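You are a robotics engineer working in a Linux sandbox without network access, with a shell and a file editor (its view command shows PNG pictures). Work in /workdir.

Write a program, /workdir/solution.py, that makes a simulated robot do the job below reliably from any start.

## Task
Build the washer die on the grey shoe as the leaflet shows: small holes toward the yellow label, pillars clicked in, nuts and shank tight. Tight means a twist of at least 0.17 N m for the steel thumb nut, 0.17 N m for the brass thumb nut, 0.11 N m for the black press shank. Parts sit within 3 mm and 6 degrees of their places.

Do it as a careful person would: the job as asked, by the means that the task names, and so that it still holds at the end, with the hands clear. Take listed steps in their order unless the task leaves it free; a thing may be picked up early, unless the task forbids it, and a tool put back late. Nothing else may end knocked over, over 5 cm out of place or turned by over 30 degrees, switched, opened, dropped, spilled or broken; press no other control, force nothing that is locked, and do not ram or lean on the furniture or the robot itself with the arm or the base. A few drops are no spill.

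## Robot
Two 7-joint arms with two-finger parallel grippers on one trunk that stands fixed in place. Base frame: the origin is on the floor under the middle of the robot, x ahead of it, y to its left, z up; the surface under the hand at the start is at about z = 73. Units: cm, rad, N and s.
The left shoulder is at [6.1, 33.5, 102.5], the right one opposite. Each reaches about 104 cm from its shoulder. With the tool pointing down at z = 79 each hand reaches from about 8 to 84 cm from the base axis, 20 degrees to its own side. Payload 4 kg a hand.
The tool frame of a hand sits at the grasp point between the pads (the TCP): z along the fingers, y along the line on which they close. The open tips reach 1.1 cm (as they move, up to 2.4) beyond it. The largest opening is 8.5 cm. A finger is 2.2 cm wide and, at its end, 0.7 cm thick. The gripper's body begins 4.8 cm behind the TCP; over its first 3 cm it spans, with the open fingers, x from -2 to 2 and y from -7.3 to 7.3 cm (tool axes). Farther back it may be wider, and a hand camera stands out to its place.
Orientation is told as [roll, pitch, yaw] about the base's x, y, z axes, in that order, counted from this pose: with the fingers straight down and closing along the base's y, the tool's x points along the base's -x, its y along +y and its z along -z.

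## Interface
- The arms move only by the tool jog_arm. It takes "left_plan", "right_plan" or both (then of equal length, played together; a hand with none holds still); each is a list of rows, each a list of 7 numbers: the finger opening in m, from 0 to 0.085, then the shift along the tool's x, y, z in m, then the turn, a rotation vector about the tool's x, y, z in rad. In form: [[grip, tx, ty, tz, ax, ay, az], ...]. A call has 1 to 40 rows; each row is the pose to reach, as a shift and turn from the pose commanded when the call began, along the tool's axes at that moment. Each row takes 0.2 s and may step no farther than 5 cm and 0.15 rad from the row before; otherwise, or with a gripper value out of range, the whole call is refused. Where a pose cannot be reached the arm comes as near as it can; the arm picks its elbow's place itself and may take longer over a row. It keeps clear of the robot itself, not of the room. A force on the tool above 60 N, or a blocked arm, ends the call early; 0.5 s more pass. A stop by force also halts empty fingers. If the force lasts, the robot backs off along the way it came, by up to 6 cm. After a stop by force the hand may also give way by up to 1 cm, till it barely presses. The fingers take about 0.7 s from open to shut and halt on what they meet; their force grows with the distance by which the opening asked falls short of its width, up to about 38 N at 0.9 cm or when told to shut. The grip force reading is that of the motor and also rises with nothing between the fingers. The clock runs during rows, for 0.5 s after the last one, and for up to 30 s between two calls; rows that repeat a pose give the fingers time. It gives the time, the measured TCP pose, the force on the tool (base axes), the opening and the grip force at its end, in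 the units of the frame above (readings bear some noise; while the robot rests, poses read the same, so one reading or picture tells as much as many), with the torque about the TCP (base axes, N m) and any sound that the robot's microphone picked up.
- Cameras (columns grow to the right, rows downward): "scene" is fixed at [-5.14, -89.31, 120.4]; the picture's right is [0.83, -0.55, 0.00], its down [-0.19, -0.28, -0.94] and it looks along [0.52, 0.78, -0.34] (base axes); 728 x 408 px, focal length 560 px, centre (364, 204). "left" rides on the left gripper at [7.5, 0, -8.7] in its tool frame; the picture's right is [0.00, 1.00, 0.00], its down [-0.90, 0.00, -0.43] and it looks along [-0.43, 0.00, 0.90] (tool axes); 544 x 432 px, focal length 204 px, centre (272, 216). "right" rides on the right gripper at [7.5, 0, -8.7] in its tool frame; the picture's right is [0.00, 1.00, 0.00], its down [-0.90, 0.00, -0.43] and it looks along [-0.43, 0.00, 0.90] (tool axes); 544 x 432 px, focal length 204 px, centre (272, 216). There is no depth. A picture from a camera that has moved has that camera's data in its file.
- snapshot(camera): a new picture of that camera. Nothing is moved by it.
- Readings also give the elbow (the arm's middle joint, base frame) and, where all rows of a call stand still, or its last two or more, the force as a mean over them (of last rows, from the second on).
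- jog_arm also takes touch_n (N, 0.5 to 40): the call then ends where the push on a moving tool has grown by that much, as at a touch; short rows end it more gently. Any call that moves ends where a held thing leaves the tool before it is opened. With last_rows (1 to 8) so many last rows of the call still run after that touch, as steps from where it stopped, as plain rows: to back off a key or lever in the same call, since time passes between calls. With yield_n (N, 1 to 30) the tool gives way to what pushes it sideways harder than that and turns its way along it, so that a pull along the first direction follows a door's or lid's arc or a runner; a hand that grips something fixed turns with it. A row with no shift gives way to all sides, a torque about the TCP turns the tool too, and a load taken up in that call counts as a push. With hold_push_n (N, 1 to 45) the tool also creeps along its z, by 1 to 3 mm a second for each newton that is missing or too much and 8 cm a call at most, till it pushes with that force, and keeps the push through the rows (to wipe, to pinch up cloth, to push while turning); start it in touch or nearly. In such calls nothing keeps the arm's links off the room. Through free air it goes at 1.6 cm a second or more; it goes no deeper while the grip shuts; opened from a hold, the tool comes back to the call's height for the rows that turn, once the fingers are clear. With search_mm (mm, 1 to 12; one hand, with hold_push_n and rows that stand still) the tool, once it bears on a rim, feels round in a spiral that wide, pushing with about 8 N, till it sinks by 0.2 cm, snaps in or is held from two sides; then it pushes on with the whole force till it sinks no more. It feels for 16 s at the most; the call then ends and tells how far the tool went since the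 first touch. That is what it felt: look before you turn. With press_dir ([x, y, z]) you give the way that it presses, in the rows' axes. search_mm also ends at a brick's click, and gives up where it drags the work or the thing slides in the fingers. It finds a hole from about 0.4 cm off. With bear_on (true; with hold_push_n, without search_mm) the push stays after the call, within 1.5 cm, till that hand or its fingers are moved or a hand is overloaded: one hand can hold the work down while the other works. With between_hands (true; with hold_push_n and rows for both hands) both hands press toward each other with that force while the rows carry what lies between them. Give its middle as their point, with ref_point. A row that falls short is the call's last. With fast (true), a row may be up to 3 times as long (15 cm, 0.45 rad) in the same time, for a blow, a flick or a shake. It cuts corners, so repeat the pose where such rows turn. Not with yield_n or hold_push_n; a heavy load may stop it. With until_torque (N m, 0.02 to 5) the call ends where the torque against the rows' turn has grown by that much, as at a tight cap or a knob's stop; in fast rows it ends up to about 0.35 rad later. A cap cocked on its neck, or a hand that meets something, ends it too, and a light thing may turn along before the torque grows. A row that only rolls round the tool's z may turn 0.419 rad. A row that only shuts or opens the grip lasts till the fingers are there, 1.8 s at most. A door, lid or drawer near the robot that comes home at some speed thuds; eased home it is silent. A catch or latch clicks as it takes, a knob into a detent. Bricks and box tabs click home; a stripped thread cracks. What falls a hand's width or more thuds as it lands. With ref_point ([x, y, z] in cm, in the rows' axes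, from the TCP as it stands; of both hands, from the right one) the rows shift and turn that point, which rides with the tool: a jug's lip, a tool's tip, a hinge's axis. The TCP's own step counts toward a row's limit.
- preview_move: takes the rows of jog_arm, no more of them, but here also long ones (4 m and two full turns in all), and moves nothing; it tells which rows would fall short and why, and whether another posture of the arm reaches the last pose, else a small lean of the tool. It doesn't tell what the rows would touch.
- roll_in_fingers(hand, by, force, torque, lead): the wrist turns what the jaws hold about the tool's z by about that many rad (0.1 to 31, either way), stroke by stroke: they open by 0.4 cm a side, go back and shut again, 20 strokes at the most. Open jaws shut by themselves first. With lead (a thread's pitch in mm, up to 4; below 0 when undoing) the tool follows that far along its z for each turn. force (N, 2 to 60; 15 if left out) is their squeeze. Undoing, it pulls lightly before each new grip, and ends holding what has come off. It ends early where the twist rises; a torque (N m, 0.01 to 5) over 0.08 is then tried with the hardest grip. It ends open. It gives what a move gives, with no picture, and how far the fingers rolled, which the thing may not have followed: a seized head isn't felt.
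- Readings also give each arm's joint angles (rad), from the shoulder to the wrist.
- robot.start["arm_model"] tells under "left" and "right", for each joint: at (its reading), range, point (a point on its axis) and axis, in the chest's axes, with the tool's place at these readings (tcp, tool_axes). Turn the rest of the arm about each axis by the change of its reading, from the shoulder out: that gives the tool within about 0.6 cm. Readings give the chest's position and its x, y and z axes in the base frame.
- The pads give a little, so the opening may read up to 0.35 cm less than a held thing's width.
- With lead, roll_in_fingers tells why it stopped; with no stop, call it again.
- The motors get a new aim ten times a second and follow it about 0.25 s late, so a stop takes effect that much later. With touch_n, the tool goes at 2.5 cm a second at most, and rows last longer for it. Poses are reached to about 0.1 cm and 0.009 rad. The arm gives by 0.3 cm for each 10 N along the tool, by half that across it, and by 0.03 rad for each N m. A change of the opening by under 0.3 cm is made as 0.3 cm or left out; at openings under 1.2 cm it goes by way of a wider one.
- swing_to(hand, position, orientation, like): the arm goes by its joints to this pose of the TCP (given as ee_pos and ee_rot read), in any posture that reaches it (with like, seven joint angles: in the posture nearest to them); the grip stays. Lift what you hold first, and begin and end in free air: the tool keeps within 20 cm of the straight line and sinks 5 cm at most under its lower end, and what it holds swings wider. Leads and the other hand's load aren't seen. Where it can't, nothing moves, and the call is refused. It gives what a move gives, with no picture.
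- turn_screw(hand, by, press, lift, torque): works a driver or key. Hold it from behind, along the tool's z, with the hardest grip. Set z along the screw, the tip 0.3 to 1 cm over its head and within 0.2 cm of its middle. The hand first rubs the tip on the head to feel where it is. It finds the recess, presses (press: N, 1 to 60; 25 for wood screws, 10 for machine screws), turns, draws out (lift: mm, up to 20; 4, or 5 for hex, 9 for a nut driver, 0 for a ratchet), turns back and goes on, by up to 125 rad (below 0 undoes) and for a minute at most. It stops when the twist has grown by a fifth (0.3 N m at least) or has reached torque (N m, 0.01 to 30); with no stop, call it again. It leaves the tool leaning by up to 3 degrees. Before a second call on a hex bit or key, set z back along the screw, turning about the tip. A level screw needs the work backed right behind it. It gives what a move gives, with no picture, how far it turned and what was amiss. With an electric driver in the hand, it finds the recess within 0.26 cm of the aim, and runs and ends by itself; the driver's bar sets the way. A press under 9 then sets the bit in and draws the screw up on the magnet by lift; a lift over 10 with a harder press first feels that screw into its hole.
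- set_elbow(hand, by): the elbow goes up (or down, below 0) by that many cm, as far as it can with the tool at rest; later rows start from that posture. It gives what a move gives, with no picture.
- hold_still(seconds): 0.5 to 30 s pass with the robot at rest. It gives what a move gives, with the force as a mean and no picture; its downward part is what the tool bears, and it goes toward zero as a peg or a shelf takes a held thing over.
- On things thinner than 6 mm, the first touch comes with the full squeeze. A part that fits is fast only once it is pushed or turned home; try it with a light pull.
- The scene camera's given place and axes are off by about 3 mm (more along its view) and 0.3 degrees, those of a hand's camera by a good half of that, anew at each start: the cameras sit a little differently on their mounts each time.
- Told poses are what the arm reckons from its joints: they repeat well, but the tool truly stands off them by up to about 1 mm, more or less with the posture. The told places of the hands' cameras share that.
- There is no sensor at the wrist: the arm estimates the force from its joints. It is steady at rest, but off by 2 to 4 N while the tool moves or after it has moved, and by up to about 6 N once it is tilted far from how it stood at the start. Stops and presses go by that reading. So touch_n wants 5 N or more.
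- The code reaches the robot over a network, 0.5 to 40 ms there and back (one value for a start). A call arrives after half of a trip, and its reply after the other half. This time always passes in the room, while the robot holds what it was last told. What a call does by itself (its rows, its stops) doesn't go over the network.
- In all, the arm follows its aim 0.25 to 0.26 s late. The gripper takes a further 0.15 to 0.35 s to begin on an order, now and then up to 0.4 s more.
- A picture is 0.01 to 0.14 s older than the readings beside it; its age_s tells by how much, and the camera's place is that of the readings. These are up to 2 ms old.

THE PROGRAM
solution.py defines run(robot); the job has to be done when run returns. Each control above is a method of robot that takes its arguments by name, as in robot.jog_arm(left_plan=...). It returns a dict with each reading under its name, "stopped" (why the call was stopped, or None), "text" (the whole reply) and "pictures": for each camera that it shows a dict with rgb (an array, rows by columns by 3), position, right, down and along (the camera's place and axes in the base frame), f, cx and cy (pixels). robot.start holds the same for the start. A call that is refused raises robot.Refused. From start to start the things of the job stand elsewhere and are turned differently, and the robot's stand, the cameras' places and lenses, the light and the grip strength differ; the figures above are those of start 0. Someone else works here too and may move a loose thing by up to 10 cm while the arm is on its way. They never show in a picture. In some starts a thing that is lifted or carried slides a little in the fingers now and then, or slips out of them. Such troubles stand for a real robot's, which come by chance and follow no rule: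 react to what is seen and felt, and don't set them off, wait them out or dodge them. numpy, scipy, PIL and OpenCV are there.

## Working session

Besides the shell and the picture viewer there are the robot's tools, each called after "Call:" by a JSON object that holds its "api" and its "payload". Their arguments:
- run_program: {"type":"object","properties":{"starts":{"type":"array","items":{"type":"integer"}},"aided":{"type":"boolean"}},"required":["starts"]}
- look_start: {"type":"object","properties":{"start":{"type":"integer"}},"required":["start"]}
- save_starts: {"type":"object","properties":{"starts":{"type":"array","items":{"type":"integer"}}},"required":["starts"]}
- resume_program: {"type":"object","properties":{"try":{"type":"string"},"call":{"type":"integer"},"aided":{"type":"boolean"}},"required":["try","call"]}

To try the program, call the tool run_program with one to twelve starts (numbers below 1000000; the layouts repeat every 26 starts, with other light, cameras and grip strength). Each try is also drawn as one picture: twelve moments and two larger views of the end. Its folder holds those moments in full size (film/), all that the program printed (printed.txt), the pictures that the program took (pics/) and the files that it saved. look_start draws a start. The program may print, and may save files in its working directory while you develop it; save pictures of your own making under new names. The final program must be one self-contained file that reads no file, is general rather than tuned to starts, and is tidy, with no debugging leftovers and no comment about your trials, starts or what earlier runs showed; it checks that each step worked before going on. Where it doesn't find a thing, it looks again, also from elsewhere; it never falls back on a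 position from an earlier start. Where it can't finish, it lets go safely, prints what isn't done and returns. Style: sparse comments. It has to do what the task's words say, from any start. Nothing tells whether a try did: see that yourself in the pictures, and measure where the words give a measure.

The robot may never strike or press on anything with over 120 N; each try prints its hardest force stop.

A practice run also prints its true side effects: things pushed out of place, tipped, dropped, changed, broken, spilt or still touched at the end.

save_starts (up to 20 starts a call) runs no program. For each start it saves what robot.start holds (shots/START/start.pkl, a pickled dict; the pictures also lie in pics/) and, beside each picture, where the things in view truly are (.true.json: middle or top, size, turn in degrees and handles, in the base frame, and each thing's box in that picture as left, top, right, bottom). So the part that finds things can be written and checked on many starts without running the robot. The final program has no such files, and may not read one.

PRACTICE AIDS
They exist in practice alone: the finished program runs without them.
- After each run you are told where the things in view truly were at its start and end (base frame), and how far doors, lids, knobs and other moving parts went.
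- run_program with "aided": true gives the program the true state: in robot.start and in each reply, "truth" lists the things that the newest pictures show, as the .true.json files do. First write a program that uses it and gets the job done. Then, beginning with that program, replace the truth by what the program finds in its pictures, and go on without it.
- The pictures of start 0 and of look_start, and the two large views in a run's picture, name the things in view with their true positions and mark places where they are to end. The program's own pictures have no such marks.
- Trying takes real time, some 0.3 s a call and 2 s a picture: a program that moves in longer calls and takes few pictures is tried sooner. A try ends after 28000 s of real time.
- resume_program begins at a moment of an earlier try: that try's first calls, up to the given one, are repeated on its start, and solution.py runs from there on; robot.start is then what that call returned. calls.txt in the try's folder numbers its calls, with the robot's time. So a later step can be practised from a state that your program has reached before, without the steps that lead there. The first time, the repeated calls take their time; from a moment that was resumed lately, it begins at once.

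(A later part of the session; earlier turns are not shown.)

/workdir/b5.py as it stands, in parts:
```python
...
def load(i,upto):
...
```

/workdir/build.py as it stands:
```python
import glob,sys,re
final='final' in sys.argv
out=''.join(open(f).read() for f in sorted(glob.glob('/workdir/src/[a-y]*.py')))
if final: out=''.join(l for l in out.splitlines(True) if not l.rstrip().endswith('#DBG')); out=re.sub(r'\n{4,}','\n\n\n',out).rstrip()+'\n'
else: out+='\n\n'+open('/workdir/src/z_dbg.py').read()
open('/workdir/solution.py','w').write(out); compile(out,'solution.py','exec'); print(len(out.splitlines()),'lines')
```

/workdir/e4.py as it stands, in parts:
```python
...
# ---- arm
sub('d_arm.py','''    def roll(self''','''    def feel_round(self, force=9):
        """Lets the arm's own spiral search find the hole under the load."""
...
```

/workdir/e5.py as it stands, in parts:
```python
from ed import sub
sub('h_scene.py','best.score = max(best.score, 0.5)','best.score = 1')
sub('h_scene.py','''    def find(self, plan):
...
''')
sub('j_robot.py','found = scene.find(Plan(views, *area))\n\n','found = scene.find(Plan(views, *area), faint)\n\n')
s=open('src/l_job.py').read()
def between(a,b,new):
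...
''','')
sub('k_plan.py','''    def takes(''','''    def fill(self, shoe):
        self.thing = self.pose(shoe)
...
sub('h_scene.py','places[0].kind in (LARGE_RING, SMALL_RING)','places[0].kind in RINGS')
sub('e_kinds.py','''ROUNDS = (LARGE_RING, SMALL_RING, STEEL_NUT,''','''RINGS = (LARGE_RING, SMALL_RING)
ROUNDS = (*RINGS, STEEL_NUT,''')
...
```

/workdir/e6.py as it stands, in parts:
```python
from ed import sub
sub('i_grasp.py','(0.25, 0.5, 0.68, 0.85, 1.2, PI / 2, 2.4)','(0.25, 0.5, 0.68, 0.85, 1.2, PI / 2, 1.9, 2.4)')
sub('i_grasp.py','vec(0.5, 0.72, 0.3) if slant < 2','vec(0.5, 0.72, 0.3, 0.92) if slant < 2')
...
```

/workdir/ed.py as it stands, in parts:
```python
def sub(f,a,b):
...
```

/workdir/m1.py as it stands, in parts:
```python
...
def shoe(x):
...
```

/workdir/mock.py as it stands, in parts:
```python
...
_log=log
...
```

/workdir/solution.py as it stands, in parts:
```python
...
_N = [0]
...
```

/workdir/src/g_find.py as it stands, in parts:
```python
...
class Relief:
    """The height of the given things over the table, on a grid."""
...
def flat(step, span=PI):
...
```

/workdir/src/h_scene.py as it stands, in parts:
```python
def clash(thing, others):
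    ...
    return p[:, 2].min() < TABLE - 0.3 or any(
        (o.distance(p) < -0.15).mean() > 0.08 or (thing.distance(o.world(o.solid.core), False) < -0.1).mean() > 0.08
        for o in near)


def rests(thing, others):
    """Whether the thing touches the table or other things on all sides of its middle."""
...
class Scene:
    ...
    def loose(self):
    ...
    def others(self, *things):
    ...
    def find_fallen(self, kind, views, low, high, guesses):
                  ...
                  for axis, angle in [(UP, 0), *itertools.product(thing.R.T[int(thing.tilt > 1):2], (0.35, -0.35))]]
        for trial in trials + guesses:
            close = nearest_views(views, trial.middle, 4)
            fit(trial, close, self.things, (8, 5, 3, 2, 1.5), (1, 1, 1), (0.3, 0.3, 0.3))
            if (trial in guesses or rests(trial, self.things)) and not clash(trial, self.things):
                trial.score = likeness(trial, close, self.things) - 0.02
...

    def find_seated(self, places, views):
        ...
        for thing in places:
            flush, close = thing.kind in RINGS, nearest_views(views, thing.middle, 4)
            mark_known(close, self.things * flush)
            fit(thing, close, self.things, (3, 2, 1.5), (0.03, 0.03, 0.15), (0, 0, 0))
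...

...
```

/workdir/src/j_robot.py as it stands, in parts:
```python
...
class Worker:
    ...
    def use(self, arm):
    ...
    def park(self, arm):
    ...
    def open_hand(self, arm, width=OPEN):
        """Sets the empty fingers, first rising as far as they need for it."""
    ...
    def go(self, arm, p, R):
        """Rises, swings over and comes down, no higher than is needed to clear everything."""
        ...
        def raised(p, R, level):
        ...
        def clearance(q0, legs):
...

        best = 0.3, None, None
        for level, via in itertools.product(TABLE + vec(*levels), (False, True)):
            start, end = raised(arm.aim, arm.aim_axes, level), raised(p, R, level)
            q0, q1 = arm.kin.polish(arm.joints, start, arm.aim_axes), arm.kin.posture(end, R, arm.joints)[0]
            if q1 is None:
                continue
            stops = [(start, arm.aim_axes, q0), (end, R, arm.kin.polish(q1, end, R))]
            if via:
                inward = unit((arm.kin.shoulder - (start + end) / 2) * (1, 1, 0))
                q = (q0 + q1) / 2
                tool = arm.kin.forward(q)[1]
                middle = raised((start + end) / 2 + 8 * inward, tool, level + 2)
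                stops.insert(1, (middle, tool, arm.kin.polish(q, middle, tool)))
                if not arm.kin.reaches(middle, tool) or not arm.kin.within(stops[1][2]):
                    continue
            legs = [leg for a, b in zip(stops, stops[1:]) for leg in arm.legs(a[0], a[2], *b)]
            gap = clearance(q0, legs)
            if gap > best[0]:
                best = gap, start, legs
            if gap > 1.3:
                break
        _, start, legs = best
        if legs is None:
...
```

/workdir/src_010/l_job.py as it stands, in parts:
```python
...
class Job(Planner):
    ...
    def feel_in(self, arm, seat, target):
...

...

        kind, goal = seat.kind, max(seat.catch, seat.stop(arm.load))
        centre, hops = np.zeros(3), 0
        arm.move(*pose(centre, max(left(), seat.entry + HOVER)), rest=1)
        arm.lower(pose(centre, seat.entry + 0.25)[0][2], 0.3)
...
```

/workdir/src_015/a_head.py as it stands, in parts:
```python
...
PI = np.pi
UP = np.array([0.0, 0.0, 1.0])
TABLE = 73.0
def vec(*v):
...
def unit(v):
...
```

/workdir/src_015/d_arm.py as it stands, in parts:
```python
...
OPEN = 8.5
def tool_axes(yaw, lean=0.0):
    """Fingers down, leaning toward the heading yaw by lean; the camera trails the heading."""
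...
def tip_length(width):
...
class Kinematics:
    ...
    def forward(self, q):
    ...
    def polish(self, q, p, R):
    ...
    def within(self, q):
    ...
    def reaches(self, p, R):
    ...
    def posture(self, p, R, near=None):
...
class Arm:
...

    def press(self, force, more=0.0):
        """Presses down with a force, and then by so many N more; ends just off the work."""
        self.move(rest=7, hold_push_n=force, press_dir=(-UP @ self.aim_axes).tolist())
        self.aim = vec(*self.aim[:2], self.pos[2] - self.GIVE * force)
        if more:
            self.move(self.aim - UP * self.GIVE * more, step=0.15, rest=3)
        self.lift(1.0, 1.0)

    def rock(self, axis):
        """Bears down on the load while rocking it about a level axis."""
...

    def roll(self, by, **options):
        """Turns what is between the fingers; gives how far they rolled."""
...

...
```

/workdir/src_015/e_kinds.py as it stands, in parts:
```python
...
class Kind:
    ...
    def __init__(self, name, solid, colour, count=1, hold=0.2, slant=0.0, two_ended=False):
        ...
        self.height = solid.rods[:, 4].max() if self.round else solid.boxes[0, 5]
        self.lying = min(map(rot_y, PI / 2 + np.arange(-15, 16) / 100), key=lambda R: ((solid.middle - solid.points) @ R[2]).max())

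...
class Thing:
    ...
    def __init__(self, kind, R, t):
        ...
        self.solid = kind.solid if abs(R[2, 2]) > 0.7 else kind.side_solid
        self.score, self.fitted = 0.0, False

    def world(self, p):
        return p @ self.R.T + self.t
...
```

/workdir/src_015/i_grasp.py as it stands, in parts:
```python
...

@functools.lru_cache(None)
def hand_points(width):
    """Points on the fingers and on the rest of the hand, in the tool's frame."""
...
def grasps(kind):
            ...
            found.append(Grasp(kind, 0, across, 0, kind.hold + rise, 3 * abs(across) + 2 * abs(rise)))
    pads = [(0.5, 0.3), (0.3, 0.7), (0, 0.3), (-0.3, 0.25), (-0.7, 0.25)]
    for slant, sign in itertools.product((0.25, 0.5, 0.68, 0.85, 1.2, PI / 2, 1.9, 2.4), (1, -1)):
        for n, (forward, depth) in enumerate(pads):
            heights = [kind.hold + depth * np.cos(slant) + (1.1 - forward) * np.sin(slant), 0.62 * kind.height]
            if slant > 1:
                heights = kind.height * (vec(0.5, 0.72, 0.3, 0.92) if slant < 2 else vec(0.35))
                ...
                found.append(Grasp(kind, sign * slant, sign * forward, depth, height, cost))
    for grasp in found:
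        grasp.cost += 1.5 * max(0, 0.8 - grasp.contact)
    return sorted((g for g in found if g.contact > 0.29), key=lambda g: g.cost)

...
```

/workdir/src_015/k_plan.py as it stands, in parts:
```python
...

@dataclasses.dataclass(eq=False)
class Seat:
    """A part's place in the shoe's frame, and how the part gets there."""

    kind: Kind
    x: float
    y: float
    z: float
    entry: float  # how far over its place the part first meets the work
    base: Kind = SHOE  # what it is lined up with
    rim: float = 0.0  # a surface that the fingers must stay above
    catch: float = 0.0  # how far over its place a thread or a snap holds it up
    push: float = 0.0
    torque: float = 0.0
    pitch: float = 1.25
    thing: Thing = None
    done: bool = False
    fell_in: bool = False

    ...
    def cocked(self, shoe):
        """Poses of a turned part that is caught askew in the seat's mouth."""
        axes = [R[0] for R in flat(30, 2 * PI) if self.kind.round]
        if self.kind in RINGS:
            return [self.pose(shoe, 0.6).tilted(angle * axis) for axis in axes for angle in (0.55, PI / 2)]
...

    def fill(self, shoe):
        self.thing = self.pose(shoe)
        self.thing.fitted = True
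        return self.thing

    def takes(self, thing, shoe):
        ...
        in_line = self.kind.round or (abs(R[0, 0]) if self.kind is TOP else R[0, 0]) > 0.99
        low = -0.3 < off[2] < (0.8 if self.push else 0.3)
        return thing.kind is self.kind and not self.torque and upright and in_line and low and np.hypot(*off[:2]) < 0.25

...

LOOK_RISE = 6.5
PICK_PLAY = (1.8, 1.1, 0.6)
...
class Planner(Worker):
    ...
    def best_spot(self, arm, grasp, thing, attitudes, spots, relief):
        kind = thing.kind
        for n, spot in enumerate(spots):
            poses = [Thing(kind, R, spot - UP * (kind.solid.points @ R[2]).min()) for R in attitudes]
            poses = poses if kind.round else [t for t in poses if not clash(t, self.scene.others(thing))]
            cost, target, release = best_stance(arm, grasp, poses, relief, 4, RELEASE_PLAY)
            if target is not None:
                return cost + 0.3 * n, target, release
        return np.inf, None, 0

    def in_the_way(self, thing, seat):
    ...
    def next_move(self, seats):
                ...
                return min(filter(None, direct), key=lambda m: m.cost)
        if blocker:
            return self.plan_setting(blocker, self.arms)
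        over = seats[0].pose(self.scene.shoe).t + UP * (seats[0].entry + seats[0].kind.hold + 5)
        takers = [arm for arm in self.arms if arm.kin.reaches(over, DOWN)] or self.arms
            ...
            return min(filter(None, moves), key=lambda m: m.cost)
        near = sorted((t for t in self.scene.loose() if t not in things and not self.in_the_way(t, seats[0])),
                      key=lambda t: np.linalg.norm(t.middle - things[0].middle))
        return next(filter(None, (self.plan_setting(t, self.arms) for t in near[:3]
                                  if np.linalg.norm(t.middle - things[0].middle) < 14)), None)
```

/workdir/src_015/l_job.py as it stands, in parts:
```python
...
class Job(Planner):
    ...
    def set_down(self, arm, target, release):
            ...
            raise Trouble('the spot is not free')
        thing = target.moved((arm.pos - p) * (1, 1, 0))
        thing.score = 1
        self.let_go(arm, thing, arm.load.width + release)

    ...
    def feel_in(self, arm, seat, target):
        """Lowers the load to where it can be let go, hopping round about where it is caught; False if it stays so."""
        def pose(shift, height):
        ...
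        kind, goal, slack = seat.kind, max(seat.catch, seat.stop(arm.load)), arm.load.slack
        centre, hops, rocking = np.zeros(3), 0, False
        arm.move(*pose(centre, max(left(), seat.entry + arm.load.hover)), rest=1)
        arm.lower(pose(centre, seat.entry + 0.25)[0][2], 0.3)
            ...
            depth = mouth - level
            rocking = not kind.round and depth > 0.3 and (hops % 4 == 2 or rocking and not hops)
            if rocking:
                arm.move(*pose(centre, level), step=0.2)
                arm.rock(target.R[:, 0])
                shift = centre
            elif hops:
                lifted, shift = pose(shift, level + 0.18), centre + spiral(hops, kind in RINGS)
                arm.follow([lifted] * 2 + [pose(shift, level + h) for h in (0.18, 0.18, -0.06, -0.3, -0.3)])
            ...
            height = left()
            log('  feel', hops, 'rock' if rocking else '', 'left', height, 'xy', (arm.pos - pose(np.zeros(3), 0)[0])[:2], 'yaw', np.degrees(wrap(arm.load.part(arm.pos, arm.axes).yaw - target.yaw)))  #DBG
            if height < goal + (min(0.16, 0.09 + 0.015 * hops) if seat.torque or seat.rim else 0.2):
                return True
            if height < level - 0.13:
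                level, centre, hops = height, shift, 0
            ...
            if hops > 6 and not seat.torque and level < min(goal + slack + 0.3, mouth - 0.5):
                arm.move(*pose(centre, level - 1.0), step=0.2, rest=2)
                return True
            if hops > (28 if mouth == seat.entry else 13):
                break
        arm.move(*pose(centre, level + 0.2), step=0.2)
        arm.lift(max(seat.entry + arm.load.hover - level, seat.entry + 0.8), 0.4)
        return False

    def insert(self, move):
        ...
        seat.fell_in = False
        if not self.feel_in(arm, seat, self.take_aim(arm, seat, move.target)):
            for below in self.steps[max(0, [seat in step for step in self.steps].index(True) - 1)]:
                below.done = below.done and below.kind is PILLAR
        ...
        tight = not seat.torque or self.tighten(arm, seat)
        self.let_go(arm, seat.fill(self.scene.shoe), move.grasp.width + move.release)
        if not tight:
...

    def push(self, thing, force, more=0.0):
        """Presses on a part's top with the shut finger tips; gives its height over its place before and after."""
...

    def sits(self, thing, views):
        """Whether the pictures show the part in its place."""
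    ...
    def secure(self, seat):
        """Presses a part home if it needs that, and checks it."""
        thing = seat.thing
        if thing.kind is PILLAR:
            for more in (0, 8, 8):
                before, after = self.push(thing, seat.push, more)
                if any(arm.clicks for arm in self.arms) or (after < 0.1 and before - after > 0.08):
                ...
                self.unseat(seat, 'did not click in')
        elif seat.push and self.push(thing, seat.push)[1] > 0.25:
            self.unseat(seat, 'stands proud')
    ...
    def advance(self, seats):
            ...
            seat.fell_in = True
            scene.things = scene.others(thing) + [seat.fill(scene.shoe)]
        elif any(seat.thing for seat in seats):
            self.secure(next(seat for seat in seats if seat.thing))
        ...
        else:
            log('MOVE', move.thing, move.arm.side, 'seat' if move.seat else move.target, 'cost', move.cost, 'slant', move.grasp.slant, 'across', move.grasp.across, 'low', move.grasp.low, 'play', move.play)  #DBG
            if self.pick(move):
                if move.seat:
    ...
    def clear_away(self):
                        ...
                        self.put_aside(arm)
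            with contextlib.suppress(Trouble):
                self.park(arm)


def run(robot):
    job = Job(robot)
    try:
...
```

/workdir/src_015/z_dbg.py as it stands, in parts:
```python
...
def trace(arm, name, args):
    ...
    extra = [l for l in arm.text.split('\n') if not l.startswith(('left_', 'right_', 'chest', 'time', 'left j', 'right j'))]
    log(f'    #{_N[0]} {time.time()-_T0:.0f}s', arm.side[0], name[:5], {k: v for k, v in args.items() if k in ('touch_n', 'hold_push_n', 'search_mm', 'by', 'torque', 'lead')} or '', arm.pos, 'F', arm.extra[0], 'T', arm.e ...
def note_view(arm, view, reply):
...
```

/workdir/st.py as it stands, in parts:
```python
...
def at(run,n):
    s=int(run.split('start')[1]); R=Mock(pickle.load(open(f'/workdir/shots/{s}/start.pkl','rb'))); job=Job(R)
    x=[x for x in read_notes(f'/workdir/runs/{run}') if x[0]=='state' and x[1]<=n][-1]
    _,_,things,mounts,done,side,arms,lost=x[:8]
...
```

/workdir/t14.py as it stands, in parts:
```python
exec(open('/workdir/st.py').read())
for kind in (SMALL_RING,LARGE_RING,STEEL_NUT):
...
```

```bash
cd /workdir && python3 - <<'E'
from ed import sub
# grasps
sub('i_grasp.py','''@functools.lru_cache(None)
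def grasps(kind):''','''class EndGrasp(Grasp):
    """A turned part on its side, held by its ends with the tips that deep past its axis."""

    def __init__(self, kind, sense, depth, cost):
        super().__init__(kind, PI / 2, 0, depth, kind.height / 2, cost)
        self.width, self.contact = kind.height, 1.0
        self.R = np.array([[0, 0, 1], [sense, 0, 0], [0, sense, 0]], float)
        self.t = UP * kind.height / 2 - self.R[:, 2] * (tip_length(self.width) - depth)


@functools.lru_cache(None)
def grasps(kind):''')
sub('i_grasp.py','''    pads = [(0.5, 0.3), (0.3, 0.7), (0, 0.3), (-0.3, 0.25), (-0.7, 0.25)]
''','''    pads = [(0.5, 0.3), (0.3, 0.7), (0, 0.3), (-0.3, 0.25), (-0.7, 0.25)] + [(-0.1, 0), (-0.35, 0)] * kind.squat
''')
sub('i_grasp.py','''(1.1 - forward) * np.sin(slant), 0.62 * kind.height]''','''(1.1 - forward) * np.sin(slant), 0.62 * kind.height]
            heights += [0.48 * kind.height] * kind.squat''')
sub('i_grasp.py','''    for grasp in found:
        grasp.cost += 1.5 * max(0, 0.8 - grasp.contact)
''','''    if kind.height < OPEN - 2:
        found += [EndGrasp(kind, sense, depth, 7 - depth) for sense in (1, -1) for depth in (0.55, 0.2)]
    for grasp in found:
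        grasp.cost += 3 * max(0, 0.8 - grasp.contact)
''')
sub('e_kinds.py','''        self.lying = min(''','''        self.squat = bool(self.round and self.height < 2)
        self.lying = min(''')
sub('e_kinds.py','''        self.score, self.fitted = 0.0, False
''','''        self.score, self.fitted = 0.0, False
        self.guided = False  # supposed to be on its way into a seat
''')
sub('h_scene.py','''        (o.distance(p) < -0.15).mean() > 0.08 or (thing.distance(o.world(o.solid.core), False) < -0.1).mean() > 0.08
        for o in near)''','''        (o.distance(p) < -0.15).mean() > 0.08
        or (thing.distance(o.world(o.solid.core), thing.guided) < -0.1).mean() > 0.08 for o in near)''')
sub('h_scene.py','''        for trial in trials + guesses:
            close =''','''        for trial in trials + guesses:
            trial.guided = trial in guesses
            close =''')
sub('h_scene.py','''if (trial in guesses or rests(''','''if (trial.guided or rests(''')
sub('h_scene.py','''            flush, close = thing.kind in RINGS, nearest_views(views, thing.middle, 4)
''','''            thing.guided, flush, close = True, thing.kind in RINGS, nearest_views(views, thing.middle, 4)
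''')
# go
sub('j_robot.py','''        best = 0.3, None, None
        for level, via in itertools.product(TABLE + vec(*levels), (False, True)):
            start, end = raised(arm.aim, arm.aim_axes, level), raised(p, R, level)
            q0, q1 = arm.kin.polish(arm.joints, start, arm.aim_axes), arm.kin.posture(end, R, arm.joints)[0]
            if q1 is None:
                continue
            stops = [(start, arm.aim_axes, q0), (end, R, arm.kin.polish(q1, end, R))]
            if via:
                inward = unit((arm.kin.shoulder - (start + end) / 2) * (1, 1, 0))
                q = (q0 + q1) / 2
                tool = arm.kin.forward(q)[1]
                middle = raised((start + end) / 2 + 8 * inward, tool, level + 2)
                stops.insert(1, (middle, tool, arm.kin.polish(q, middle, tool)))
                if not arm.kin.reaches(middle, tool) or not arm.kin.within(stops[1][2]):
                    continue
            legs = [leg for a, b in zip(stops, stops[1:]) for leg in arm.legs(a[0], a[2], *b)]
            gap = clearance(q0, legs)
            if gap > best[0]:
                best = gap, start, legs
            if gap > 1.3:
                break
''','''        def drawn_in(p, R, q, by, level):
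            """A stop nearer to the shoulder, where a stretched arm can rise higher."""
            p = raised(p + by * unit((arm.kin.shoulder - p) * (1, 1, 0)), R, level)
            return p, R, arm.kin.polish(arm.kin.polish(q, p, R), p, R)

        best = 0.3, None, None
        for inset, level, via in itertools.product((0, 9, 18), TABLE + vec(*levels), (False, True)):
            start, end = raised(arm.aim, arm.aim_axes, level), raised(p, R, level)
            q0, q1 = arm.kin.polish(arm.joints, start, arm.aim_axes), arm.kin.posture(end, R, arm.joints)[0]
            if q1 is None:
                continue
            ends = (start, arm.aim_axes, q0), (end, R, arm.kin.polish(q1, end, R))
            a, b = (drawn_in(*stop, inset, level) if inset and np.hypot(*(stop[0] - arm.kin.shoulder)[:2]) > 55
                    else stop for stop in ends)
            q = (a[2] + b[2]) / 2
            inner = [a] * (a is not ends[0]) + [drawn_in((a[0] + b[0]) / 2, arm.kin.forward(q)[1], q, 8, level + 2)] * via
            inner += [b] * (b is not ends[1])
            if not all(arm.kin.reaches(*stop[:2]) and arm.kin.within(stop[2]) for stop in inner):
                continue
            stops = [ends[0], *inner, ends[1]]
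            legs = [leg for a, b in zip(stops, stops[1:]) for leg in arm.legs(a[0], a[2], *b)]
            gap = clearance(q0, legs)
            if gap > best[0] + 0.1 * bool(best[2]):
                best = gap, start, legs
            if gap > 1.3:
                break
''')
# planning
sub('k_plan.py','''        """Poses of a turned part that is caught askew in the seat's mouth."""
        axes = [R[0] for R in flat(30, 2 * PI) if self.kind.round]
''','''        """Poses of a part that is caught askew on its way in."""
        if not self.kind.round:
            return [self.pose(shoe, above).tilted(shoe.R[:, 1] * angle)
                    for above in np.arange(0.6, self.entry + 0.5, 0.6) for angle in (-0.06, 0, 0.06)]
        axes = [R[0] for R in flat(30, 2 * PI)]
''')
sub('k_plan.py','''    def fill(self, shoe):
        self.thing = self.pose(shoe)
        self.thing.fitted = True
        return self.thing
''','''    def fill(self, shoe, above=0.0):
        """Takes the part as being here; a plate may have stuck that far above."""
        self.proud = above if above > 0.25 and not self.kind.round else 0.0
        self.thing = self.pose(shoe, self.proud)
        self.thing.fitted = True
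        return self.thing
''')
sub('k_plan.py','''    thing: Thing = None
    done''','''    thing: Thing = None
    proud: float = 0.0
    done''')
sub('k_plan.py','''        low = -0.3 < off[2] < (0.8 if self.push else 0.3)
''','''        low = -0.3 < off[2] < (0.8 if self.push else 0.3 if self.kind.round else self.entry - 0.4)
''')
sub('k_plan.py','''LOOK_RISE = 6.5''','''@dataclasses.dataclass
class Touch:
    """How the finger tips bear on a part, and how far they draw it along."""

    cost: float
    arm: Arm
    thing: Thing
    p: np.ndarray
    R: np.ndarray
    shift: np.ndarray


LOOK_RISE = 6.5''')
sub('k_plan.py','''        kind = thing.kind
        for n, spot in enumerate(spots):
            poses = [Thing(kind, R, spot - UP * (kind.solid.points @ R[2]).min()) for R in attitudes]
''','''        """Where and how a part is best let go; a squat one may be, a little above the table."""
        kind = thing.kind
        above = np.clip(0.15 - grasp.low, 0, 0.55) if kind.squat and attitudes[0][2, 2] > 0.999 else 0
        for n, spot in enumerate(spots):
            poses = [Thing(kind, R, spot + UP * (above - (kind.solid.points @ R[2]).min())) for R in attitudes]
''')
sub('k_plan.py','''                return cost + 0.3 * n, target, release
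        return np.inf, None, 0
''','''                return cost + 0.3 * n + 3 * above, target, release
        return np.inf, None, 0

    def plan_touch(self, thing, shift, attitudes, x=0.0, width=0.0):
        """The best way to bear on a part's top, x from its middle, while it moves by shift; None if there is none."""
        nearest = min(self.arms, key=lambda a: np.linalg.norm(a.kin.shoulder - thing.t))
        way = [(share * shift, Relief(self.scene.others(thing) + [thing.moved(share * shift)])) for share in (0, 0.5, 1)]
        options = []
        for R in attitudes:
            tip = vec(-1.1 * np.sign(R[2, 0].round(2)), 0, tip_length(width))
            p = thing.world(vec(x, 0, thing.kind.height)) - R @ tip
            if all(room(p + by + UP * 0.3, R, (width,), relief) for by, relief in way):
                for arm in self.arms:
                    cost = sum(arm.kin.posture(q, R, arm.joints)[1] for q in (p + UP * 2, p + shift))
                    options.append(Touch(cost + 3 * (arm is not nearest) + 5 * abs(R[2, 0]), arm, thing, p, R, shift))
        return min((o for o in options if o.cost < np.inf), key=lambda o: o.cost, default=None)

    def plan_sliding(self, thing):
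        """The shortest free slide of a plate to where the fingers can take it."""
        relief, outline = Relief(self.scene.others(thing)), thing.world(thing.solid.points)
        attitudes = [tool_axes(yaw, lean) for lean in (0, 0.35, 0.7) for yaw in SPINS[::2]]
        for distance in (2.5, 4.5, 7, 11):
            options = []
            for shift in (distance * R[0] for R in flat(30, 2 * PI)):
                swept = np.vstack([outline + share * shift for share in np.linspace(0.1, 1, 8)])
                if (relief.at(swept) < swept[:, 2] + 0.2).all() and swept[:, 0].min() > 32:
                    options += [(best_stance(arm, grasp, stances(thing.moved(shift)), relief, LOOK_RISE,
                                             PICK_PLAY[:2])[0] + grasp.cost, shift)
                                for arm in self.arms for grasp in grasps(thing.kind)[:8]]
            for cost, shift in sorted(options, key=lambda o: o[0])[:8]:
                if cost < np.inf and (touch := self.plan_touch(thing, shift, attitudes)):
                    return touch
        return None
''')
sub('k_plan.py','''        if blocker:
            return self.plan_setting(blocker, self.arms)
''','''        if blocker:
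            return self.plan_setting(blocker, self.arms) or self.plan_freeing(blocker, seats[0])
''')
sub('k_plan.py','''        near = sorted((t for t in self.scene.loose() if t not in things and not self.in_the_way(t, seats[0])),
                      key=lambda t: np.linalg.norm(t.middle - things[0].middle))
        return next(filter(None, (self.plan_setting(t, self.arms) for t in near[:3]
                                  if np.linalg.norm(t.middle - things[0].middle) < 14)), None)
''','''        return self.plan_freeing(things[0], seats[0])

    def plan_freeing(self, thing, seat):
        """Makes room for the fingers by sliding a plate, or by taking a neighbour away."""
        if not thing.kind.round and (touch := self.plan_sliding(thing)):
            return touch
        near = sorted(self.scene.loose(), key=lambda t: t.distance(thing.middle, False))
        near = [t for t in near if t is not thing and t.score < 1 and t.distance(thing.middle, False) < 12]
        return next(filter(None, (self.plan_setting(t, self.arms) for t in near[:3]
                                  if not self.in_the_way(t, seat))), None)
''')
# arm
sub('d_arm.py','''    def press(self, force, more=0.0):
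        """Presses down with a force, and then by so many N more; ends just off the work."""
        self.move(rest=7, hold_push_n=force, press_dir=(-UP @ self.aim_axes).tolist())
        self.aim = vec(*self.aim[:2], self.pos[2] - self.GIVE * force)
        if more:
            self.move(self.aim - UP * self.GIVE * more, step=0.15, rest=3)
        self.lift(1.0, 1.0)
''','''    def press(self, force, shift=0.0):
        """Presses down with a force, and keeps it up over a level shift."""
        self.move(self.aim + shift, step=0.3, rest=7, hold_push_n=force, press_dir=(-UP @ self.aim_axes).tolist())
        self.aim = vec(*self.aim[:2], self.pos[2] - self.GIVE * force)
''')
s=open('src/d_arm.py').read(); i=s.index('    def rock('); j=s.index('    def roll('); open('src/d_arm.py','w').write(s[:i]+s[j:])
# job
sub('l_job.py','''        thing = target.moved((arm.pos - p) * (1, 1, 0))
        thing.score = 1
''','''        thing = target.moved(vec(*(arm.pos - p)[:2], TABLE - target.world(target.solid.points)[:, 2].min()))
        thing.score = 1
''')
sub('l_job.py','''        """Lowers the load to where it can be let go, hopping round about where it is caught; False if it stays so."""''','''        """Lowers the load, hopping round about where it is caught; gives how high it is left, None if it won't go in."""''')
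sub('l_job.py','''        centre, hops, rocking = np.zeros(3), 0, False
''','''        centre, hops = np.zeros(3), 0
''')
sub('l_job.py','''            rocking = not kind.round and depth > 0.3 and (hops % 4 == 2 or rocking and not hops)
            if rocking:
                arm.move(*pose(centre, level), step=0.2)
                arm.rock(target.R[:, 0])
                shift = centre
            elif hops:
''','''            if hops > 1 and depth > 0.4 and not kind.round:
                return level
            if hops:
''')
sub('l_job.py''',''''rock' if rocking else '', ''','')
sub('l_job.py','''else 0.2):
                return True
''','''else 0.2):
                return height
''')
sub('l_job.py','''step=0.2, rest=2)
                return True
''','''step=0.2, rest=2)
                return level
''')
sub('l_job.py','''seat.entry + 0.8), 0.4)
        return False
''','''seat.entry + 0.8), 0.4)
        return None
''')
sub('l_job.py','''        if not self.feel_in(arm, seat, self.take_aim(arm, seat, move.target)):
''','''        left = self.feel_in(arm, seat, self.take_aim(arm, seat, move.target))
        if left is None:
''')
sub('l_job.py','''seat.fill(self.scene.shoe), move.grasp''','''seat.fill(self.scene.shoe, left), move.grasp''')
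s=open('src/l_job.py').read(); i=s.index('    def push('); j=s.index('    def sits(')
open('src/l_job.py','w').write(s[:i]+'''    def touch_down(self, touch, width=0.0):
        """Sets the finger tips on a part; False if it is not there."""
        self.use(touch.arm)
        self.open_hand(touch.arm, width)
        self.go(touch.arm, touch.p + UP * 2, touch.R)
        return not touch.arm.lower(touch.p[2] + touch.shift[2] - 0.5, 0.2)

    def slide(self, touch):
        arm, thing = touch.arm, touch.thing
        there = self.touch_down(touch)
        if there:
            start = arm.pos
            arm.press(9)
            arm.press(9, touch.shift)
            thing.t += (arm.pos - start) * (1, 1, 0)
        arm.lift(4)
        if not there:
            self.miss(thing, 'is not where it was')

    def push(self, seat, force, more=0.0, x=0.0):
        """Presses on a part, at x astride a plate's guide, and by more N; gives its height before and after."""
        thing, width = seat.thing, 3.2 * bool(x)
        attitudes = map(tool_axes, thing.yaw + vec(0, PI) if x else SPINS)
        touch = self.plan_touch(thing, -UP * seat.proud, attitudes, x, width)
        if touch is None:
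            raise Stuck(f'the fingers cannot press on the {thing.kind.name}')
        arm, home = touch.arm, touch.p[2] - seat.proud
        self.touch_down(touch, width)
        before = arm.pos[2] - home
        arm.press(force)
        if more:
            arm.move(arm.aim - UP * arm.GIVE * more, step=0.15, rest=3)
        arm.lift(1.0, 1.0)
        arm.lower(home - 0.5, 0.2)
        after = arm.pos[2] - home
        log('  pushed', before, after)  #DBG
        arm.lift(3)
        return before, after

    def walk_home(self, seat):
        """Presses a plate that binds on its guides down, one end after the other."""
        x, heights = PILLAR_X if seat.kind in (HOLDER, TOP) else STUD_X, [seat.proud]
        for n in range(12):
            heights.append(self.push(seat, 14 + 2 * n, x=x * (-1) ** n)[1])
            if max(heights[-2:]) < 0.2:
                self.scene.things = self.scene.others(seat.thing) + [seat.fill(self.scene.shoe)]
                return
        self.unseat(seat, 'sticks on its guides')

'''+s[j:])
sub('l_job.py','''        thing = seat.thing
        if thing.kind is PILLAR:
            for more in (0, 8, 8):
                before, after = self.push(thing, seat.push, more)''','''        if seat.proud:
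            self.walk_home(seat)
        thing = seat.thing
        if thing.kind is PILLAR:
            for more in (0, 8, 8):
                before, after = self.push(seat, seat.push, more)''')
sub('l_job.py','''self.push(thing, seat.push)[1]''','''self.push(seat, seat.push)[1]''')
sub('l_job.py','''            scene.things = scene.others(thing) + [seat.fill(scene.shoe)]
''','''            above = thing.world(thing.solid.points)[:, 2].max() - seat.pose(scene.shoe).world(thing.solid.points)[:, 2].max()
            scene.things = scene.others(thing) + [seat.fill(scene.shoe, above)]
''')
sub('l_job.py','''        else:
            log('MOVE',''','''        elif isinstance(move, Touch):
            log('MOVE slide', move.thing, move.arm.side, move.shift, move.cost)  #DBG
            self.slide(move)
        else:
            log('MOVE',''')
sub('l_job.py','''            with contextlib.suppress(Trouble):
                self.park(arm)''','''            with contextlib.suppress(Trouble):
                if arm.load:
                    arm.lower(TABLE)
                    self.let_go(arm, arm.load.part(arm.pos, arm.axes), arm.width + 1)
            with contextlib.suppress(Trouble):
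                self.park(arm)''')
E
cat > t15.py <<'E'
exec(open('/workdir/st.py').read())
run,n=sys.argv[1],int(sys.argv[2])
R,job=at(run,n)
if job.active.load:
    a=job.active; job.put_aside(a); print('put aside ok',R.n)
job.slide=lambda t:(job.touch_down(t),setattr(t.thing,'t',t.thing.t+t.shift),t.arm.lift(4))
_l=log
def log(*a,**k):
    if a[0].startswith('MOVE'): _log(f'{time.time()-_T0:.0f}s',*a)
    elif a[0] in('TROUBLE','LOST'): _log(*a)
want=sys.argv[3]
for st in job.steps:
    for s in st:
        if s.kind.name!=want: s.done=True
try: job.build()
except Stuck as e: print('STUCK',e)
E
for a in "015_start13 583 punch_plate" "015_start15 748 press_shank" "015_start18 280 stripper_plate" "015_start20 200 small_die_ring" "015_start24 683 spacer_plate"; do set -- $a; echo "== $a"; timeout 200 python3 t15.py $1 $2 "${3//_/ }" 2>&1 | cut -c1-230 | tail -8; done
```

```text
== 015_start13 583 punch_plate
put aside ok 11
1s MOVE <punch plate [36.  20.  75.1] tilt 0 yaw 150.0 s 1.00> right seat cost 0.24 slant 0 across 0 low 0.2 play 1.8
== 015_start15 748 press_shank
STUCK the press shank was not found
== 015_start18 280 stripper_plate
1s MOVE slide <stripper plate [49.53 12.27 73.5 ] tilt 0 yaw -85.7 s 0.77> left [-2.5 -0.   0. ] 0.11
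1s MOVE <stripper plate [47.03 12.27 73.5 ] tilt 0 yaw -85.7 s 0.77> left seat cost 0.44 slant 0 across 0 low 0.2 play 1.1
== 015_start20 200 small_die_ring
1s MOVE <small die ring [ 65.03 -13.94  73.8 ] tilt 90 yaw -94.4 s 0.42> left <small die ring [40.   -4.   73.91] tilt 0 yaw 45.0 s 0.00> cost 5.86 slant 0.85 across -0.1 low -0.16 play 1.8
2s MOVE <small die ring [40.  -4.  73.6] tilt 0 yaw 45.0 s 1.00> left seat cost 0.47 slant 0 across 0 low 0.55 play 1.8
== 015_start24 683 spacer_plate
STUCK the spacer plate was not found
```

```bash
cd /workdir && python3 - <<'E'
s=open('st.py').read()
s=s.replace("x=[x for x in read_notes(f'/workdir/runs/{run}') if x[0]=='state' and x[1]<=n][-1]","x=max((x for x in read_notes(f'/workdir/runs/{run}') if x[0]=='state' and x[1]<=n),key=lambda x:x[1])")
open('st.py','w').write(s)
E
for a in "015_start15 748 press_shank" "015_start24 683 spacer_plate"; do set -- $a; echo "== $a"; timeout 200 python3 t15.py $1 $2 "${3//_/ }" 2>&1 | cut -c1-230 | tail -8; done; python3 b1.py 015_start19
```

```text
== 015_start15 748 press_shank
1s MOVE <press shank [ 73.73 -22.66  74.2 ] tilt 90 yaw -90.3 s 0.55> right <press shank [40.74  4.19 74.2 ] tilt 90 yaw 120.0 s 0.00> cost 7.92 slant 1.57 across 0 low 1.42 play 1.8
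1s MOVE <press shank [40.74  4.19 74.2 ] tilt 90 yaw 120.0 s 1.00> right <press shank [42.    6.   75.53] tilt 0 yaw 150.0 s 0.00> cost 2.65 slant 0.68 across 0 low 3.0 play 1.8
2s MOVE <press shank [42.    6.   75.53] tilt 0 yaw 150.0 s 1.00> left seat cost 0.22 slant 0 across 0 low 3.0 play 1.8
== 015_start24 683 spacer_plate
1s MOVE slide <spacer plate [76.95 19.04 73.4 ] tilt 0 yaw -91.5 s 0.73> left [-2.5 -0.   0. ] 2.25
1s MOVE <spacer plate [74.45 19.04 73.4 ] tilt 0 yaw -91.5 s 0.73> left seat cost 1.23 slant 0 across 0 low 0.16 play 1.8
015_start19 45 views 60s rss 262 missing ['die spring']
   shsho:0.65 boboa:0.80 lelea:0.60 gupil:0.66 gupil:0.71 topla:0.84 stpla:0.78 sppla:0.78 pupla:0.77 dipla:0.63 larin:0.80 brnut:0.78 stnut:0.78 gubus:0.75 brnut:0.74 smrin:0.72 stnut:0.62 gubus:0.61 lapun:0.52 smpun:0.50 prsha:0.73 dispr:0.66
```

```bash
cd /workdir && cp -r src src_016pre && grep -B1 "^MOVE <punch plate" runs/015_start22/log.txt | cut -c1-80; sed -n 527,531p runs/015_start22/calls.txt | cut -c1-150; cat > t16.py <<'E'
exec(open('/workdir/st.py').read())
for run in sys.argv[1:]:
    R,job=at(run,[x for x in read_notes(f'/workdir/runs/{run}') if x[0]=='state'][0][1]); ev=[]
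    job.slide=lambda t:(job.touch_down(t),setattr(t.thing,'t',t.thing.t+t.shift),t.arm.lift(4))
    def log(*a,**k):
        if a[0]=='MOVE slide': ev.append('slide:'+a[1].kind.name)
        elif a[0]=='MOVE' and a[3]!='seat': ev.append(f'{a[1].kind.name}({a[5]:.0f})')
        elif a[0] in('TROUBLE','LOST'): ev.append(str(a[1]).upper())
    t0=time.time()
    while 1:
        try: job.build(); break
        except Stuck as e:
            ev.append('STUCK '+str(e)); job.active.load=None
            next(x for st in job.steps for x in st if not x.done).done=True
    job.clear_away(); print(run,R.n,f'{time.time()-t0:.0f}s',', '.join(ev),flush=True)
E
(python3 t16.py 015_start{13,14,15,16,17,18} > v/o1.txt 2>&1 &) ; python3 t16.py 015_start{20,21,22,23,24} > v/o2.txt 2>&1; sleep 30; cut -c1-300 v/o1.txt v/o2.txt
```

```text
  checkpoint 528 rss 246
MOVE <punch plate [38.79 37.52 75.1 ] tilt 0 yaw 130.3 s 0.71> left seat cost 0.
527 1423.0 s jog_arm
528 1423.0 s snapshot
529 1425.9 s swing_to
530 1425.9 s snapshot
531 1427.1 s jog_arm
015_start13 456 34s large punch(2), press shank(4)
015_start14 491 28s guide bush(3), punch plate(6), press shank(4)
015_start15 503 38s brass thumb nut(0), brass thumb nut(0), press shank(8), press shank(3)
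015_start16 504 38s large die ring(0), small die ring(3), brass thumb nut(1), press shank(3)
015_start17 476 42s brass thumb nut(2), press shank(6), press shank(3)
015_start18 487 30s large die ring(3), brass thumb nut(1), press shank(5)
015_start20 520 32s small die ring(6), spacer plate(1), brass thumb nut(1), press shank(5), press shank(3)
015_start21 517 38s guide pillar(1), steel thumb nut(2), spacer plate(2), brass thumb nut(1), press shank(4)
   !! joint/ reach left [40.66 22.07 90.96] [-1.08  0.49 -1.24  2.45  0.28  0.04  1.32]
015_start22 528 37s steel thumb nut(2), guide bush(3), large punch(2), press shank(3)
015_start23 512 45s large die ring(7), steel thumb nut(1), brass thumb nut(2), press shank(4), press shank(3)
015_start24 561 45s large die ring(2), small die ring(0), steel thumb nut(0), large punch(5), large punch(3), slide:spacer plate, brass thumb nut(2), press shank(3)
```

```bash
cd /workdir && echo "015_start22 528" > resume.txt && python3 build.py && cat >> solution.py <<'E'

_cp = checkpoint
def checkpoint(job):
    _cp(job)
    if job.steps[8][0].done or _N[0] > 680: raise Stuck('test over')
E
```

```text
2289 lines
```

Call:
{"api": "resume_program", "payload": {"try": "015_start22", "call": 528, "aided": true}}

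```text
start 22: the program ran to its end; ended at 1748 s after 162 calls; force stops 0; side effects: none; picture: runs/018_start22/film.png
truly, at the start (base frame, cm): steel die plate middle [34.0, 18.8, 73.6], turned -65.0 degrees; small die ring middle [54.8, -43.9, 73.6], turned 3.0 degrees; large die ring middle [44.2, -40.4, 73.6], turned 150.0 degrees; blue stripper plate middle [59.5, 55.5, 73.5], turned -20.0 degrees; long punch plate middle [38.7, 37.5, 75.1], turned 130.0 degrees; green spacer plate middle [45.2, 16.9, 73.4], turned -103.0 degrees; red top plate middle [63.5, 33.5, 73.6], turned -73.0 degrees; small round punch middle [76.9, -18.4, 75.4], turned -101.0 degrees; large round punch middle [84.8, -28.3, 75.4], turned 58.0 degrees; yellow die spring middle [76.1, -35.1, 75.0], turned 46.0 degrees; brass guide bush middle [62.2, -41.3, 75.0], turned 140.0 degrees; yellow die spring middle [65.0, -25.9, 75.9], turned -49.0 degrees; brass guide bush middle [48.6, -3.8, 74.3], turned 39.0 degrees; steel thumb nut middle [46.5, 19.2, 74.5], turned 49.0 degrees; brass thumb nut middle [46.1, -20.9, 73.7], turned 17.0 degrees; guide pillar middle [70.0, -10.0, 78.9], turned -90.0 degrees
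truly, at the end (base frame, cm): steel die plate middle [57.2, 9.0, 75.8], turned -90.0 degrees; blue stripper plate middle [57.2, 9.0, 76.9], turned -90.0 degrees; long punch plate middle [57.2, 8.9, 82.3], turned -91.0 degrees; green spacer plate middle [45.2, 16.9, 73.4], turned -103.0 degrees; red top plate middle [63.5, 33.5, 73.6], turned -73.0 degrees; small round punch middle [76.9, -18.4, 75.4], turned -101.0 degrees; large round punch middle [84.8, -28.3, 75.4], turned 58.0 degrees; yellow die spring middle [57.2, 16.9, 77.2], turned 76.0 degrees; brass guide bush middle [57.2, 1.0, 81.2], turned -135.0 degrees; yellow die spring middle [57.3, 1.0, 77.2], turned 131.0 degrees; brass guide bush middle [57.2, 17.0, 81.2], turned 15.0 degrees; steel thumb nut middle [57.2, 5.0, 78.1], turned 76.0 degrees; brass thumb nut middle [46.1, -20.9, 73.7], turned 17.0 degrees; guide pillar middle [57.2, 17.0, 78.6], turned -150.0 degrees; steel thumb nut middle [57.2, 13.0, 78.1], turned -156.0 degrees; brass thumb nut middle [58.5, -22.6, 74.6], turned 33.0 degrees
Stopped: test over
Not done: punch plate, large punch, small punch, spacer plate, top plate, brass thumb nut, brass thumb nut, press shank
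```

```bash
cd /workdir && grep -vE "look |checkpoint" runs/018_start22/log.txt | awk '/feel 1/{p=1} p' | cut -c1-175 | sed 's/ [0-9]*s l / /; s/T \[[^]]*\]//' | head -90
```

```text
  feel 1 left 2.75 xy [ 0.03 -0.03] yaw -0.1
    #552 jog_a  [57.34  9.02 84.65] F [0.6 1.4 0. ]  w 5.4 t 1455 
    #553 jog_a  [57.33  9.04 84.62] F [-0.9  1.6  1.4]  w 6.4 t 1457 
    #554 jog_a  [57.24  9.05 90.58] F [ 0.4  1.7 -0.4]  w 6.4 t 1458 
    #555 jog_a  [57.25  9.05 90.55] F [ 0.3  1.7 -0.5]  w 3.21 t 1460 
    #556 jog_a  [57.29  9.04 92.32] F [-0.7  1.7 -0.5]  w 3.21 t 1461 
    #557 swing  [57.29  0.96 92.27] F [ 0.1  1.7 -0.1]  w 3.21 t 1462 
    #558 jog_a  [57.26  0.98 88.1 ] F [-0.2  0.6  2.5]  w 3.16 t 1463 
    #559 jog_a {'touch_n': 6} [57.26  0.99 83.97] F [0.6 1.2 1.8]  w 3.21 t 1468 stopped in row 25 (left hand): touch
    #560 jog_a {'touch_n': 6} [57.26  0.97 83.96] F [0.5 1.2 2.3]  w 3.21 t 1470 stopped in row 4 (left hand): touch
    #561 jog_a {'hold_push_n': 14} [57.33  0.94 83.85] F [-2.7  3.7 13.6]  w 3.24 t 1472 
    #562 jog_a  [57.33  1.   85.29] F [ 0.8  0.  -1. ]  w 3.21 t 1473 
    #563 jog_a {'touch_n': 6} [57.26  0.95 83.85] F [0.5 1.6 1.8]  w 3.16 t 1476 stopped in row 10 (left hand): touch
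    #564 jog_a {'touch_n': 6} [57.26  0.94 83.85] F [0.9 1.6 1.8]  w 3.16 t 1477 stopped in row 4 (left hand): touch
  pushed 0.64 0.53
    #565 jog_a  [57.25  0.93 86.85] F [ 0.8  1.5 -0.7]  w 3.21 t 1478 
    #566 jog_a  [57.24  0.95 92.36] F [ 0.4  1.4 -0.4]  w 3.21 t 1479 
    #567 swing  [57.28 16.98 92.35] F [-0.6  0.2  0.5]  w 3.21 t 1481 
    #568 jog_a  [57.28 16.94 88.13] F [0.2 2.1 1.1]  w 3.21 t 1482 
    #569 jog_a {'touch_n': 6} [57.35 16.96 86.32] F [0.6 1.7 3.1]  w 3.16 t 1485 stopped in row 12 (left hand): touch
    #570 jog_a {'touch_n': 6} [57.37 16.94 86.32] F [0.7 1.3 2.6]  w 3.16 t 1486 stopped in row 4 (left hand): touch
    #571 jog_a {'hold_push_n': 16} [57.41 16.96 86.03] F [-1.3  2.7 17.4]  w 3.24 t 1488 
    #572 jog_a  [57.31 16.97 87.54] F [ 0.7  1.  -1.6]  w 3.21 t 1489 
    #573 jog_a {'touch_n': 6} [57.31 16.95 86.08] F [0.9 2.7 0.9]  w 3.16 t 1492 stopped in row 10 (left hand): touch
    #574 jog_a {'touch_n': 6} [57.34 16.94 86.08] F [0.5 2.6 1.5]  w 3.16 t 1493 stopped in row 3 (left hand): touch
  pushed 3.01 2.77
    #575 jog_a  [57.28 16.97 89.1 ] F [1.2 1.5 0. ]  w 3.21 t 1494 
    #576 jog_a  [57.32 16.94 92.31] F [ 0.1  2.1 -1.4]  w 3.21 t 1495 
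    #577 swing  [57.34  0.91 92.33] F [0.5 2.9 0.3]  w 3.21 t 1497 
    #578 jog_a  [57.29  0.96 88.11] F [1.  0.9 1.7]  w 3.21 t 1498 
    #579 jog_a {'touch_n': 6} [57.3   0.95 83.78] F [-0.7  1.4  3.5]  w 3.16 t 1503 stopped in row 25 (left hand): touch
    #580 jog_a {'touch_n': 6} [57.3   0.95 83.78] F [-0.7  1.1  2.7]  w 3.16 t 1504 stopped in row 4 (left hand): touch
    #581 jog_a {'hold_push_n': 18} [57.33  0.94 83.74] F [-3.5  3.1 18.2]  w 3.24 t 1506 
    #582 jog_a  [57.3   0.97 85.23] F [-0.4  0.2  0.8]  w 3.21 t 1508 
    #583 jog_a {'touch_n': 6} [57.26  0.96 83.78] F [-0.4  1.1  3. ]  w 3.16 t 1510 stopped in row 11 (left hand): touch
    #584 jog_a {'touch_n': 6} [57.26  0.95 83.78] F [-0.2  1.   2.7]  w 3.16 t 1512 stopped in row 4 (left hand): touch
  pushed 0.46 0.46
    #585 jog_a  [57.27  0.96 86.8 ] F [ 0.5  1.7 -0.9]  w 3.21 t 1512 
    #586 jog_a  [57.26  0.94 92.26] F [1.8 2.2 0. ]  w 3.21 t 1514 
    #587 swing  [57.23 16.99 92.33] F [0.6 1.1 1.7]  w 3.21 t 1515 
    #588 jog_a  [57.29 16.98 88.  ] F [0.2 0.9 0.9]  w 3.21 t 1516 
    #589 jog_a {'touch_n': 6} [57.34 16.95 86.06] F [-0.9  2.2  2.7]  w 3.16 t 1520 stopped in row 14 (left hand): touch
    #590 jog_a {'touch_n': 6} [57.34 16.95 86.05] F [-0.8  1.7  2.9]  w 3.16 t 1521 stopped in row 4 (left hand): touch
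    #591 jog_a {'hold_push_n': 20} [57.37 16.94 86.01] F [-4.4  2.8 20. ]  w 3.27 t 1523 
    #592 jog_a  [57.32 17.   87.64] F [-0.3  0.4 -0.2]  w 3.21 t 1524 
    #593 jog_a {'touch_n': 6} [57.35 16.92 86.07] F [-0.2  1.7  2.9]  w 3.16 t 1527 stopped in row 10 (left hand): touch
    #594 jog_a {'touch_n': 6} [57.39 16.92 86.07] F [0.3 1.3 3.2]  w 3.16 t 1528 stopped in row 3 (left hand): touch
  pushed 2.74 2.76
    #595 jog_a  [57.29 16.93 89.01] F [-0.6  0.9  0.6]  w 3.21 t 1529 
    #596 jog_a  [57.28 16.99 92.34] F [ 0.3  1.2 -0.5]  w 3.21 t 1530 
    #597 swing  [57.28  0.94 92.31] F [0.  1.7 0.2]  w 3.21 t 1532 
    #598 jog_a  [57.28  0.92 88.09] F [0.  1.  2.4]  w 3.21 t 1533 
    #599 jog_a {'touch_n': 6} [57.24  0.96 83.79] F [-0.5  0.5  2.5]  w 3.16 t 1538 stopped in row 26 (left hand): touch
    #600 jog_a {'touch_n': 6} [57.26  0.97 83.79] F [-0.2  0.2  2.1]  w 3.16 t 1540 stopped in row 3 (left hand): touch
    #601 jog_a {'hold_push_n': 22} [57.35  0.91 83.76] F [-4.6  3.2 22. ]  w 2.97 t 1542 
    #602 jog_a  [57.29  0.95 85.24] F [-0.4  0.9 -0.5]  w 3.24 t 1543 
    #603 jog_a {'touch_n': 6} [57.29  0.95 83.77] F [1.1 1.4 1.4]  w 3.24 t 1546 stopped in row 11 (left hand): touch
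    #604 jog_a {'touch_n': 6} [57.28  0.94 83.77] F [1.1 1.2 1.1]  w 3.24 t 1547 stopped in row 4 (left hand): touch
  pushed 0.47 0.45
    #605 jog_a  [57.27  0.91 86.81] F [ 0.4  0.8 -0.5]  w 3.24 t 1548 
    #606 jog_a  [57.25  0.94 92.25] F [-1.5  0.6 -0.3]  w 3.24 t 1549 
    #607 swing  [57.34 17.02 92.36] F [ 1.2 -0.9  0.8]  w 3.24 t 1550 
    #608 jog_a  [57.29 17.   88.05] F [0.3 2.3 1. ]  w 3.24 t 1551 
    #609 jog_a {'touch_n': 6} [57.34 16.95 86.02] F [0.1 2.3 2.7]  w 3.24 t 1555 stopped in row 13 (left hand): touch
    #610 jog_a {'touch_n': 6} [57.34 16.93 86.02] F [-0.1  1.9  2.3]  w 3.24 t 1556 stopped in row 4 (left hand): touch
    #611 jog_a {'hold_push_n': 24} [57.57 16.9  85.75] F [-1.6  2.2 23.1]  w 2.89 t 1558 
    #612 jog_a  [57.24 16.94 87.37] F [0.6 3.3 0.5]  w 3.24 t 1560 
    #613 jog_a {'touch_n': 6} [57.34 16.93 85.75] F [1.  2.5 1.7]  w 3.24 t 1563 stopped in row 12 (left hand): touch
    #614 jog_a {'touch_n': 6} [57.35 16.94 85.74] F [1.3 2.5 1.4]  w 3.24 t 1564 stopped in row 4 (left hand): touch
  pushed 2.71 2.43
    #615 jog_a  [57.33 16.93 88.77] F [ 0.5  1.2 -1. ]  w 3.24 t 1565 
    #616 jog_a  [57.28 16.97 92.35] F [1.4 1.4 0.4]  w 3.24 t 1566 
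    #617 swing  [57.32  0.92 92.33] F [-0.3  1.9  0.5]  w 3.24 t 1568 
    #618 jog_a  [57.32  0.92 88.11] F [1.2 1.4 1.5]  w 3.24 t 1569 
    #619 jog_a {'touch_n': 6} [57.32  0.96 83.73] F [0.  1.1 3.1]  w 3.24 t 1574 stopped in row 26 (left hand): touch
    #620 jog_a {'touch_n': 6} [57.34  0.97 83.73] F [0.2 1.1 2.8]  w 3.24 t 1576 stopped in row 4 (left hand): touch
    #621 jog_a {'hold_push_n': 26} [57.46  0.89 83.69] F [-4.1  5.1 26.4]  w 3.16 t 1578 
    #622 jog_a  [57.31  0.96 85.07] F [-0.7  2.   0.2]  w 3.16 t 1580 stopped in row 4 (left hand): the held thing left the tool; the commanded po
    #623 jog_a {'touch_n': 6} [57.3   0.95 83.73] F [0.  1.4 1.9]  w 3.16 t 1582 stopped in row 11 (left hand): touch
    #624 jog_a {'touch_n': 6} [57.32  0.95 83.73] F [-0.5  1.3  2.1]  w 3.16 t 1584 stopped in row 4 (left hand): touch
  pushed 0.41 0.41
    #625 jog_a  [57.33  0.94 86.71] F [0.3 1.3 0.4]  w 3.16 t 1585 
    #626 jog_a  [57.27  0.97 92.3 ] F [ 1.   2.  -0.2]  w 3.16 t 1586 
    #627 swing  [57.35 16.97 92.3 ] F [0.2 0.6 1.3]  w 3.16 t 1588 
    #628 jog_a  [57.34 16.93 88.1 ] F [0.1 1.2 3.4]  w 3.16 t 1588 
    #629 jog_a {'touch_n': 6} [57.29 16.95 85.75] F [0.4 3.2 2.5]  w 3.16 t 1592 stopped in row 16 (left hand): touch
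    #630 jog_a {'touch_n': 6} [57.32 16.92 85.75] F [0.6 2.5 2.4]  w 3.16 t 1593 stopped in row 4 (left hand): touch
    #631 jog_a {'hold_push_n': 28} [57.47 16.88 85.64] F [-4.2  5.4 28. ]  w 3.05 t 1596 
    #632 jog_a  [57.35 16.98 86.85] F [ 0.5  1.1 -0.5]  w 3.24 t 1597 stopped in row 4 (left hand): the held thing left the tool; the commanded po
    #633 jog_a {'touch_n': 6} [57.35 16.93 85.65] F [0.3 1.  1.8]  w 3.24 t 1600 stopped in row 9 (left hand): touch
```

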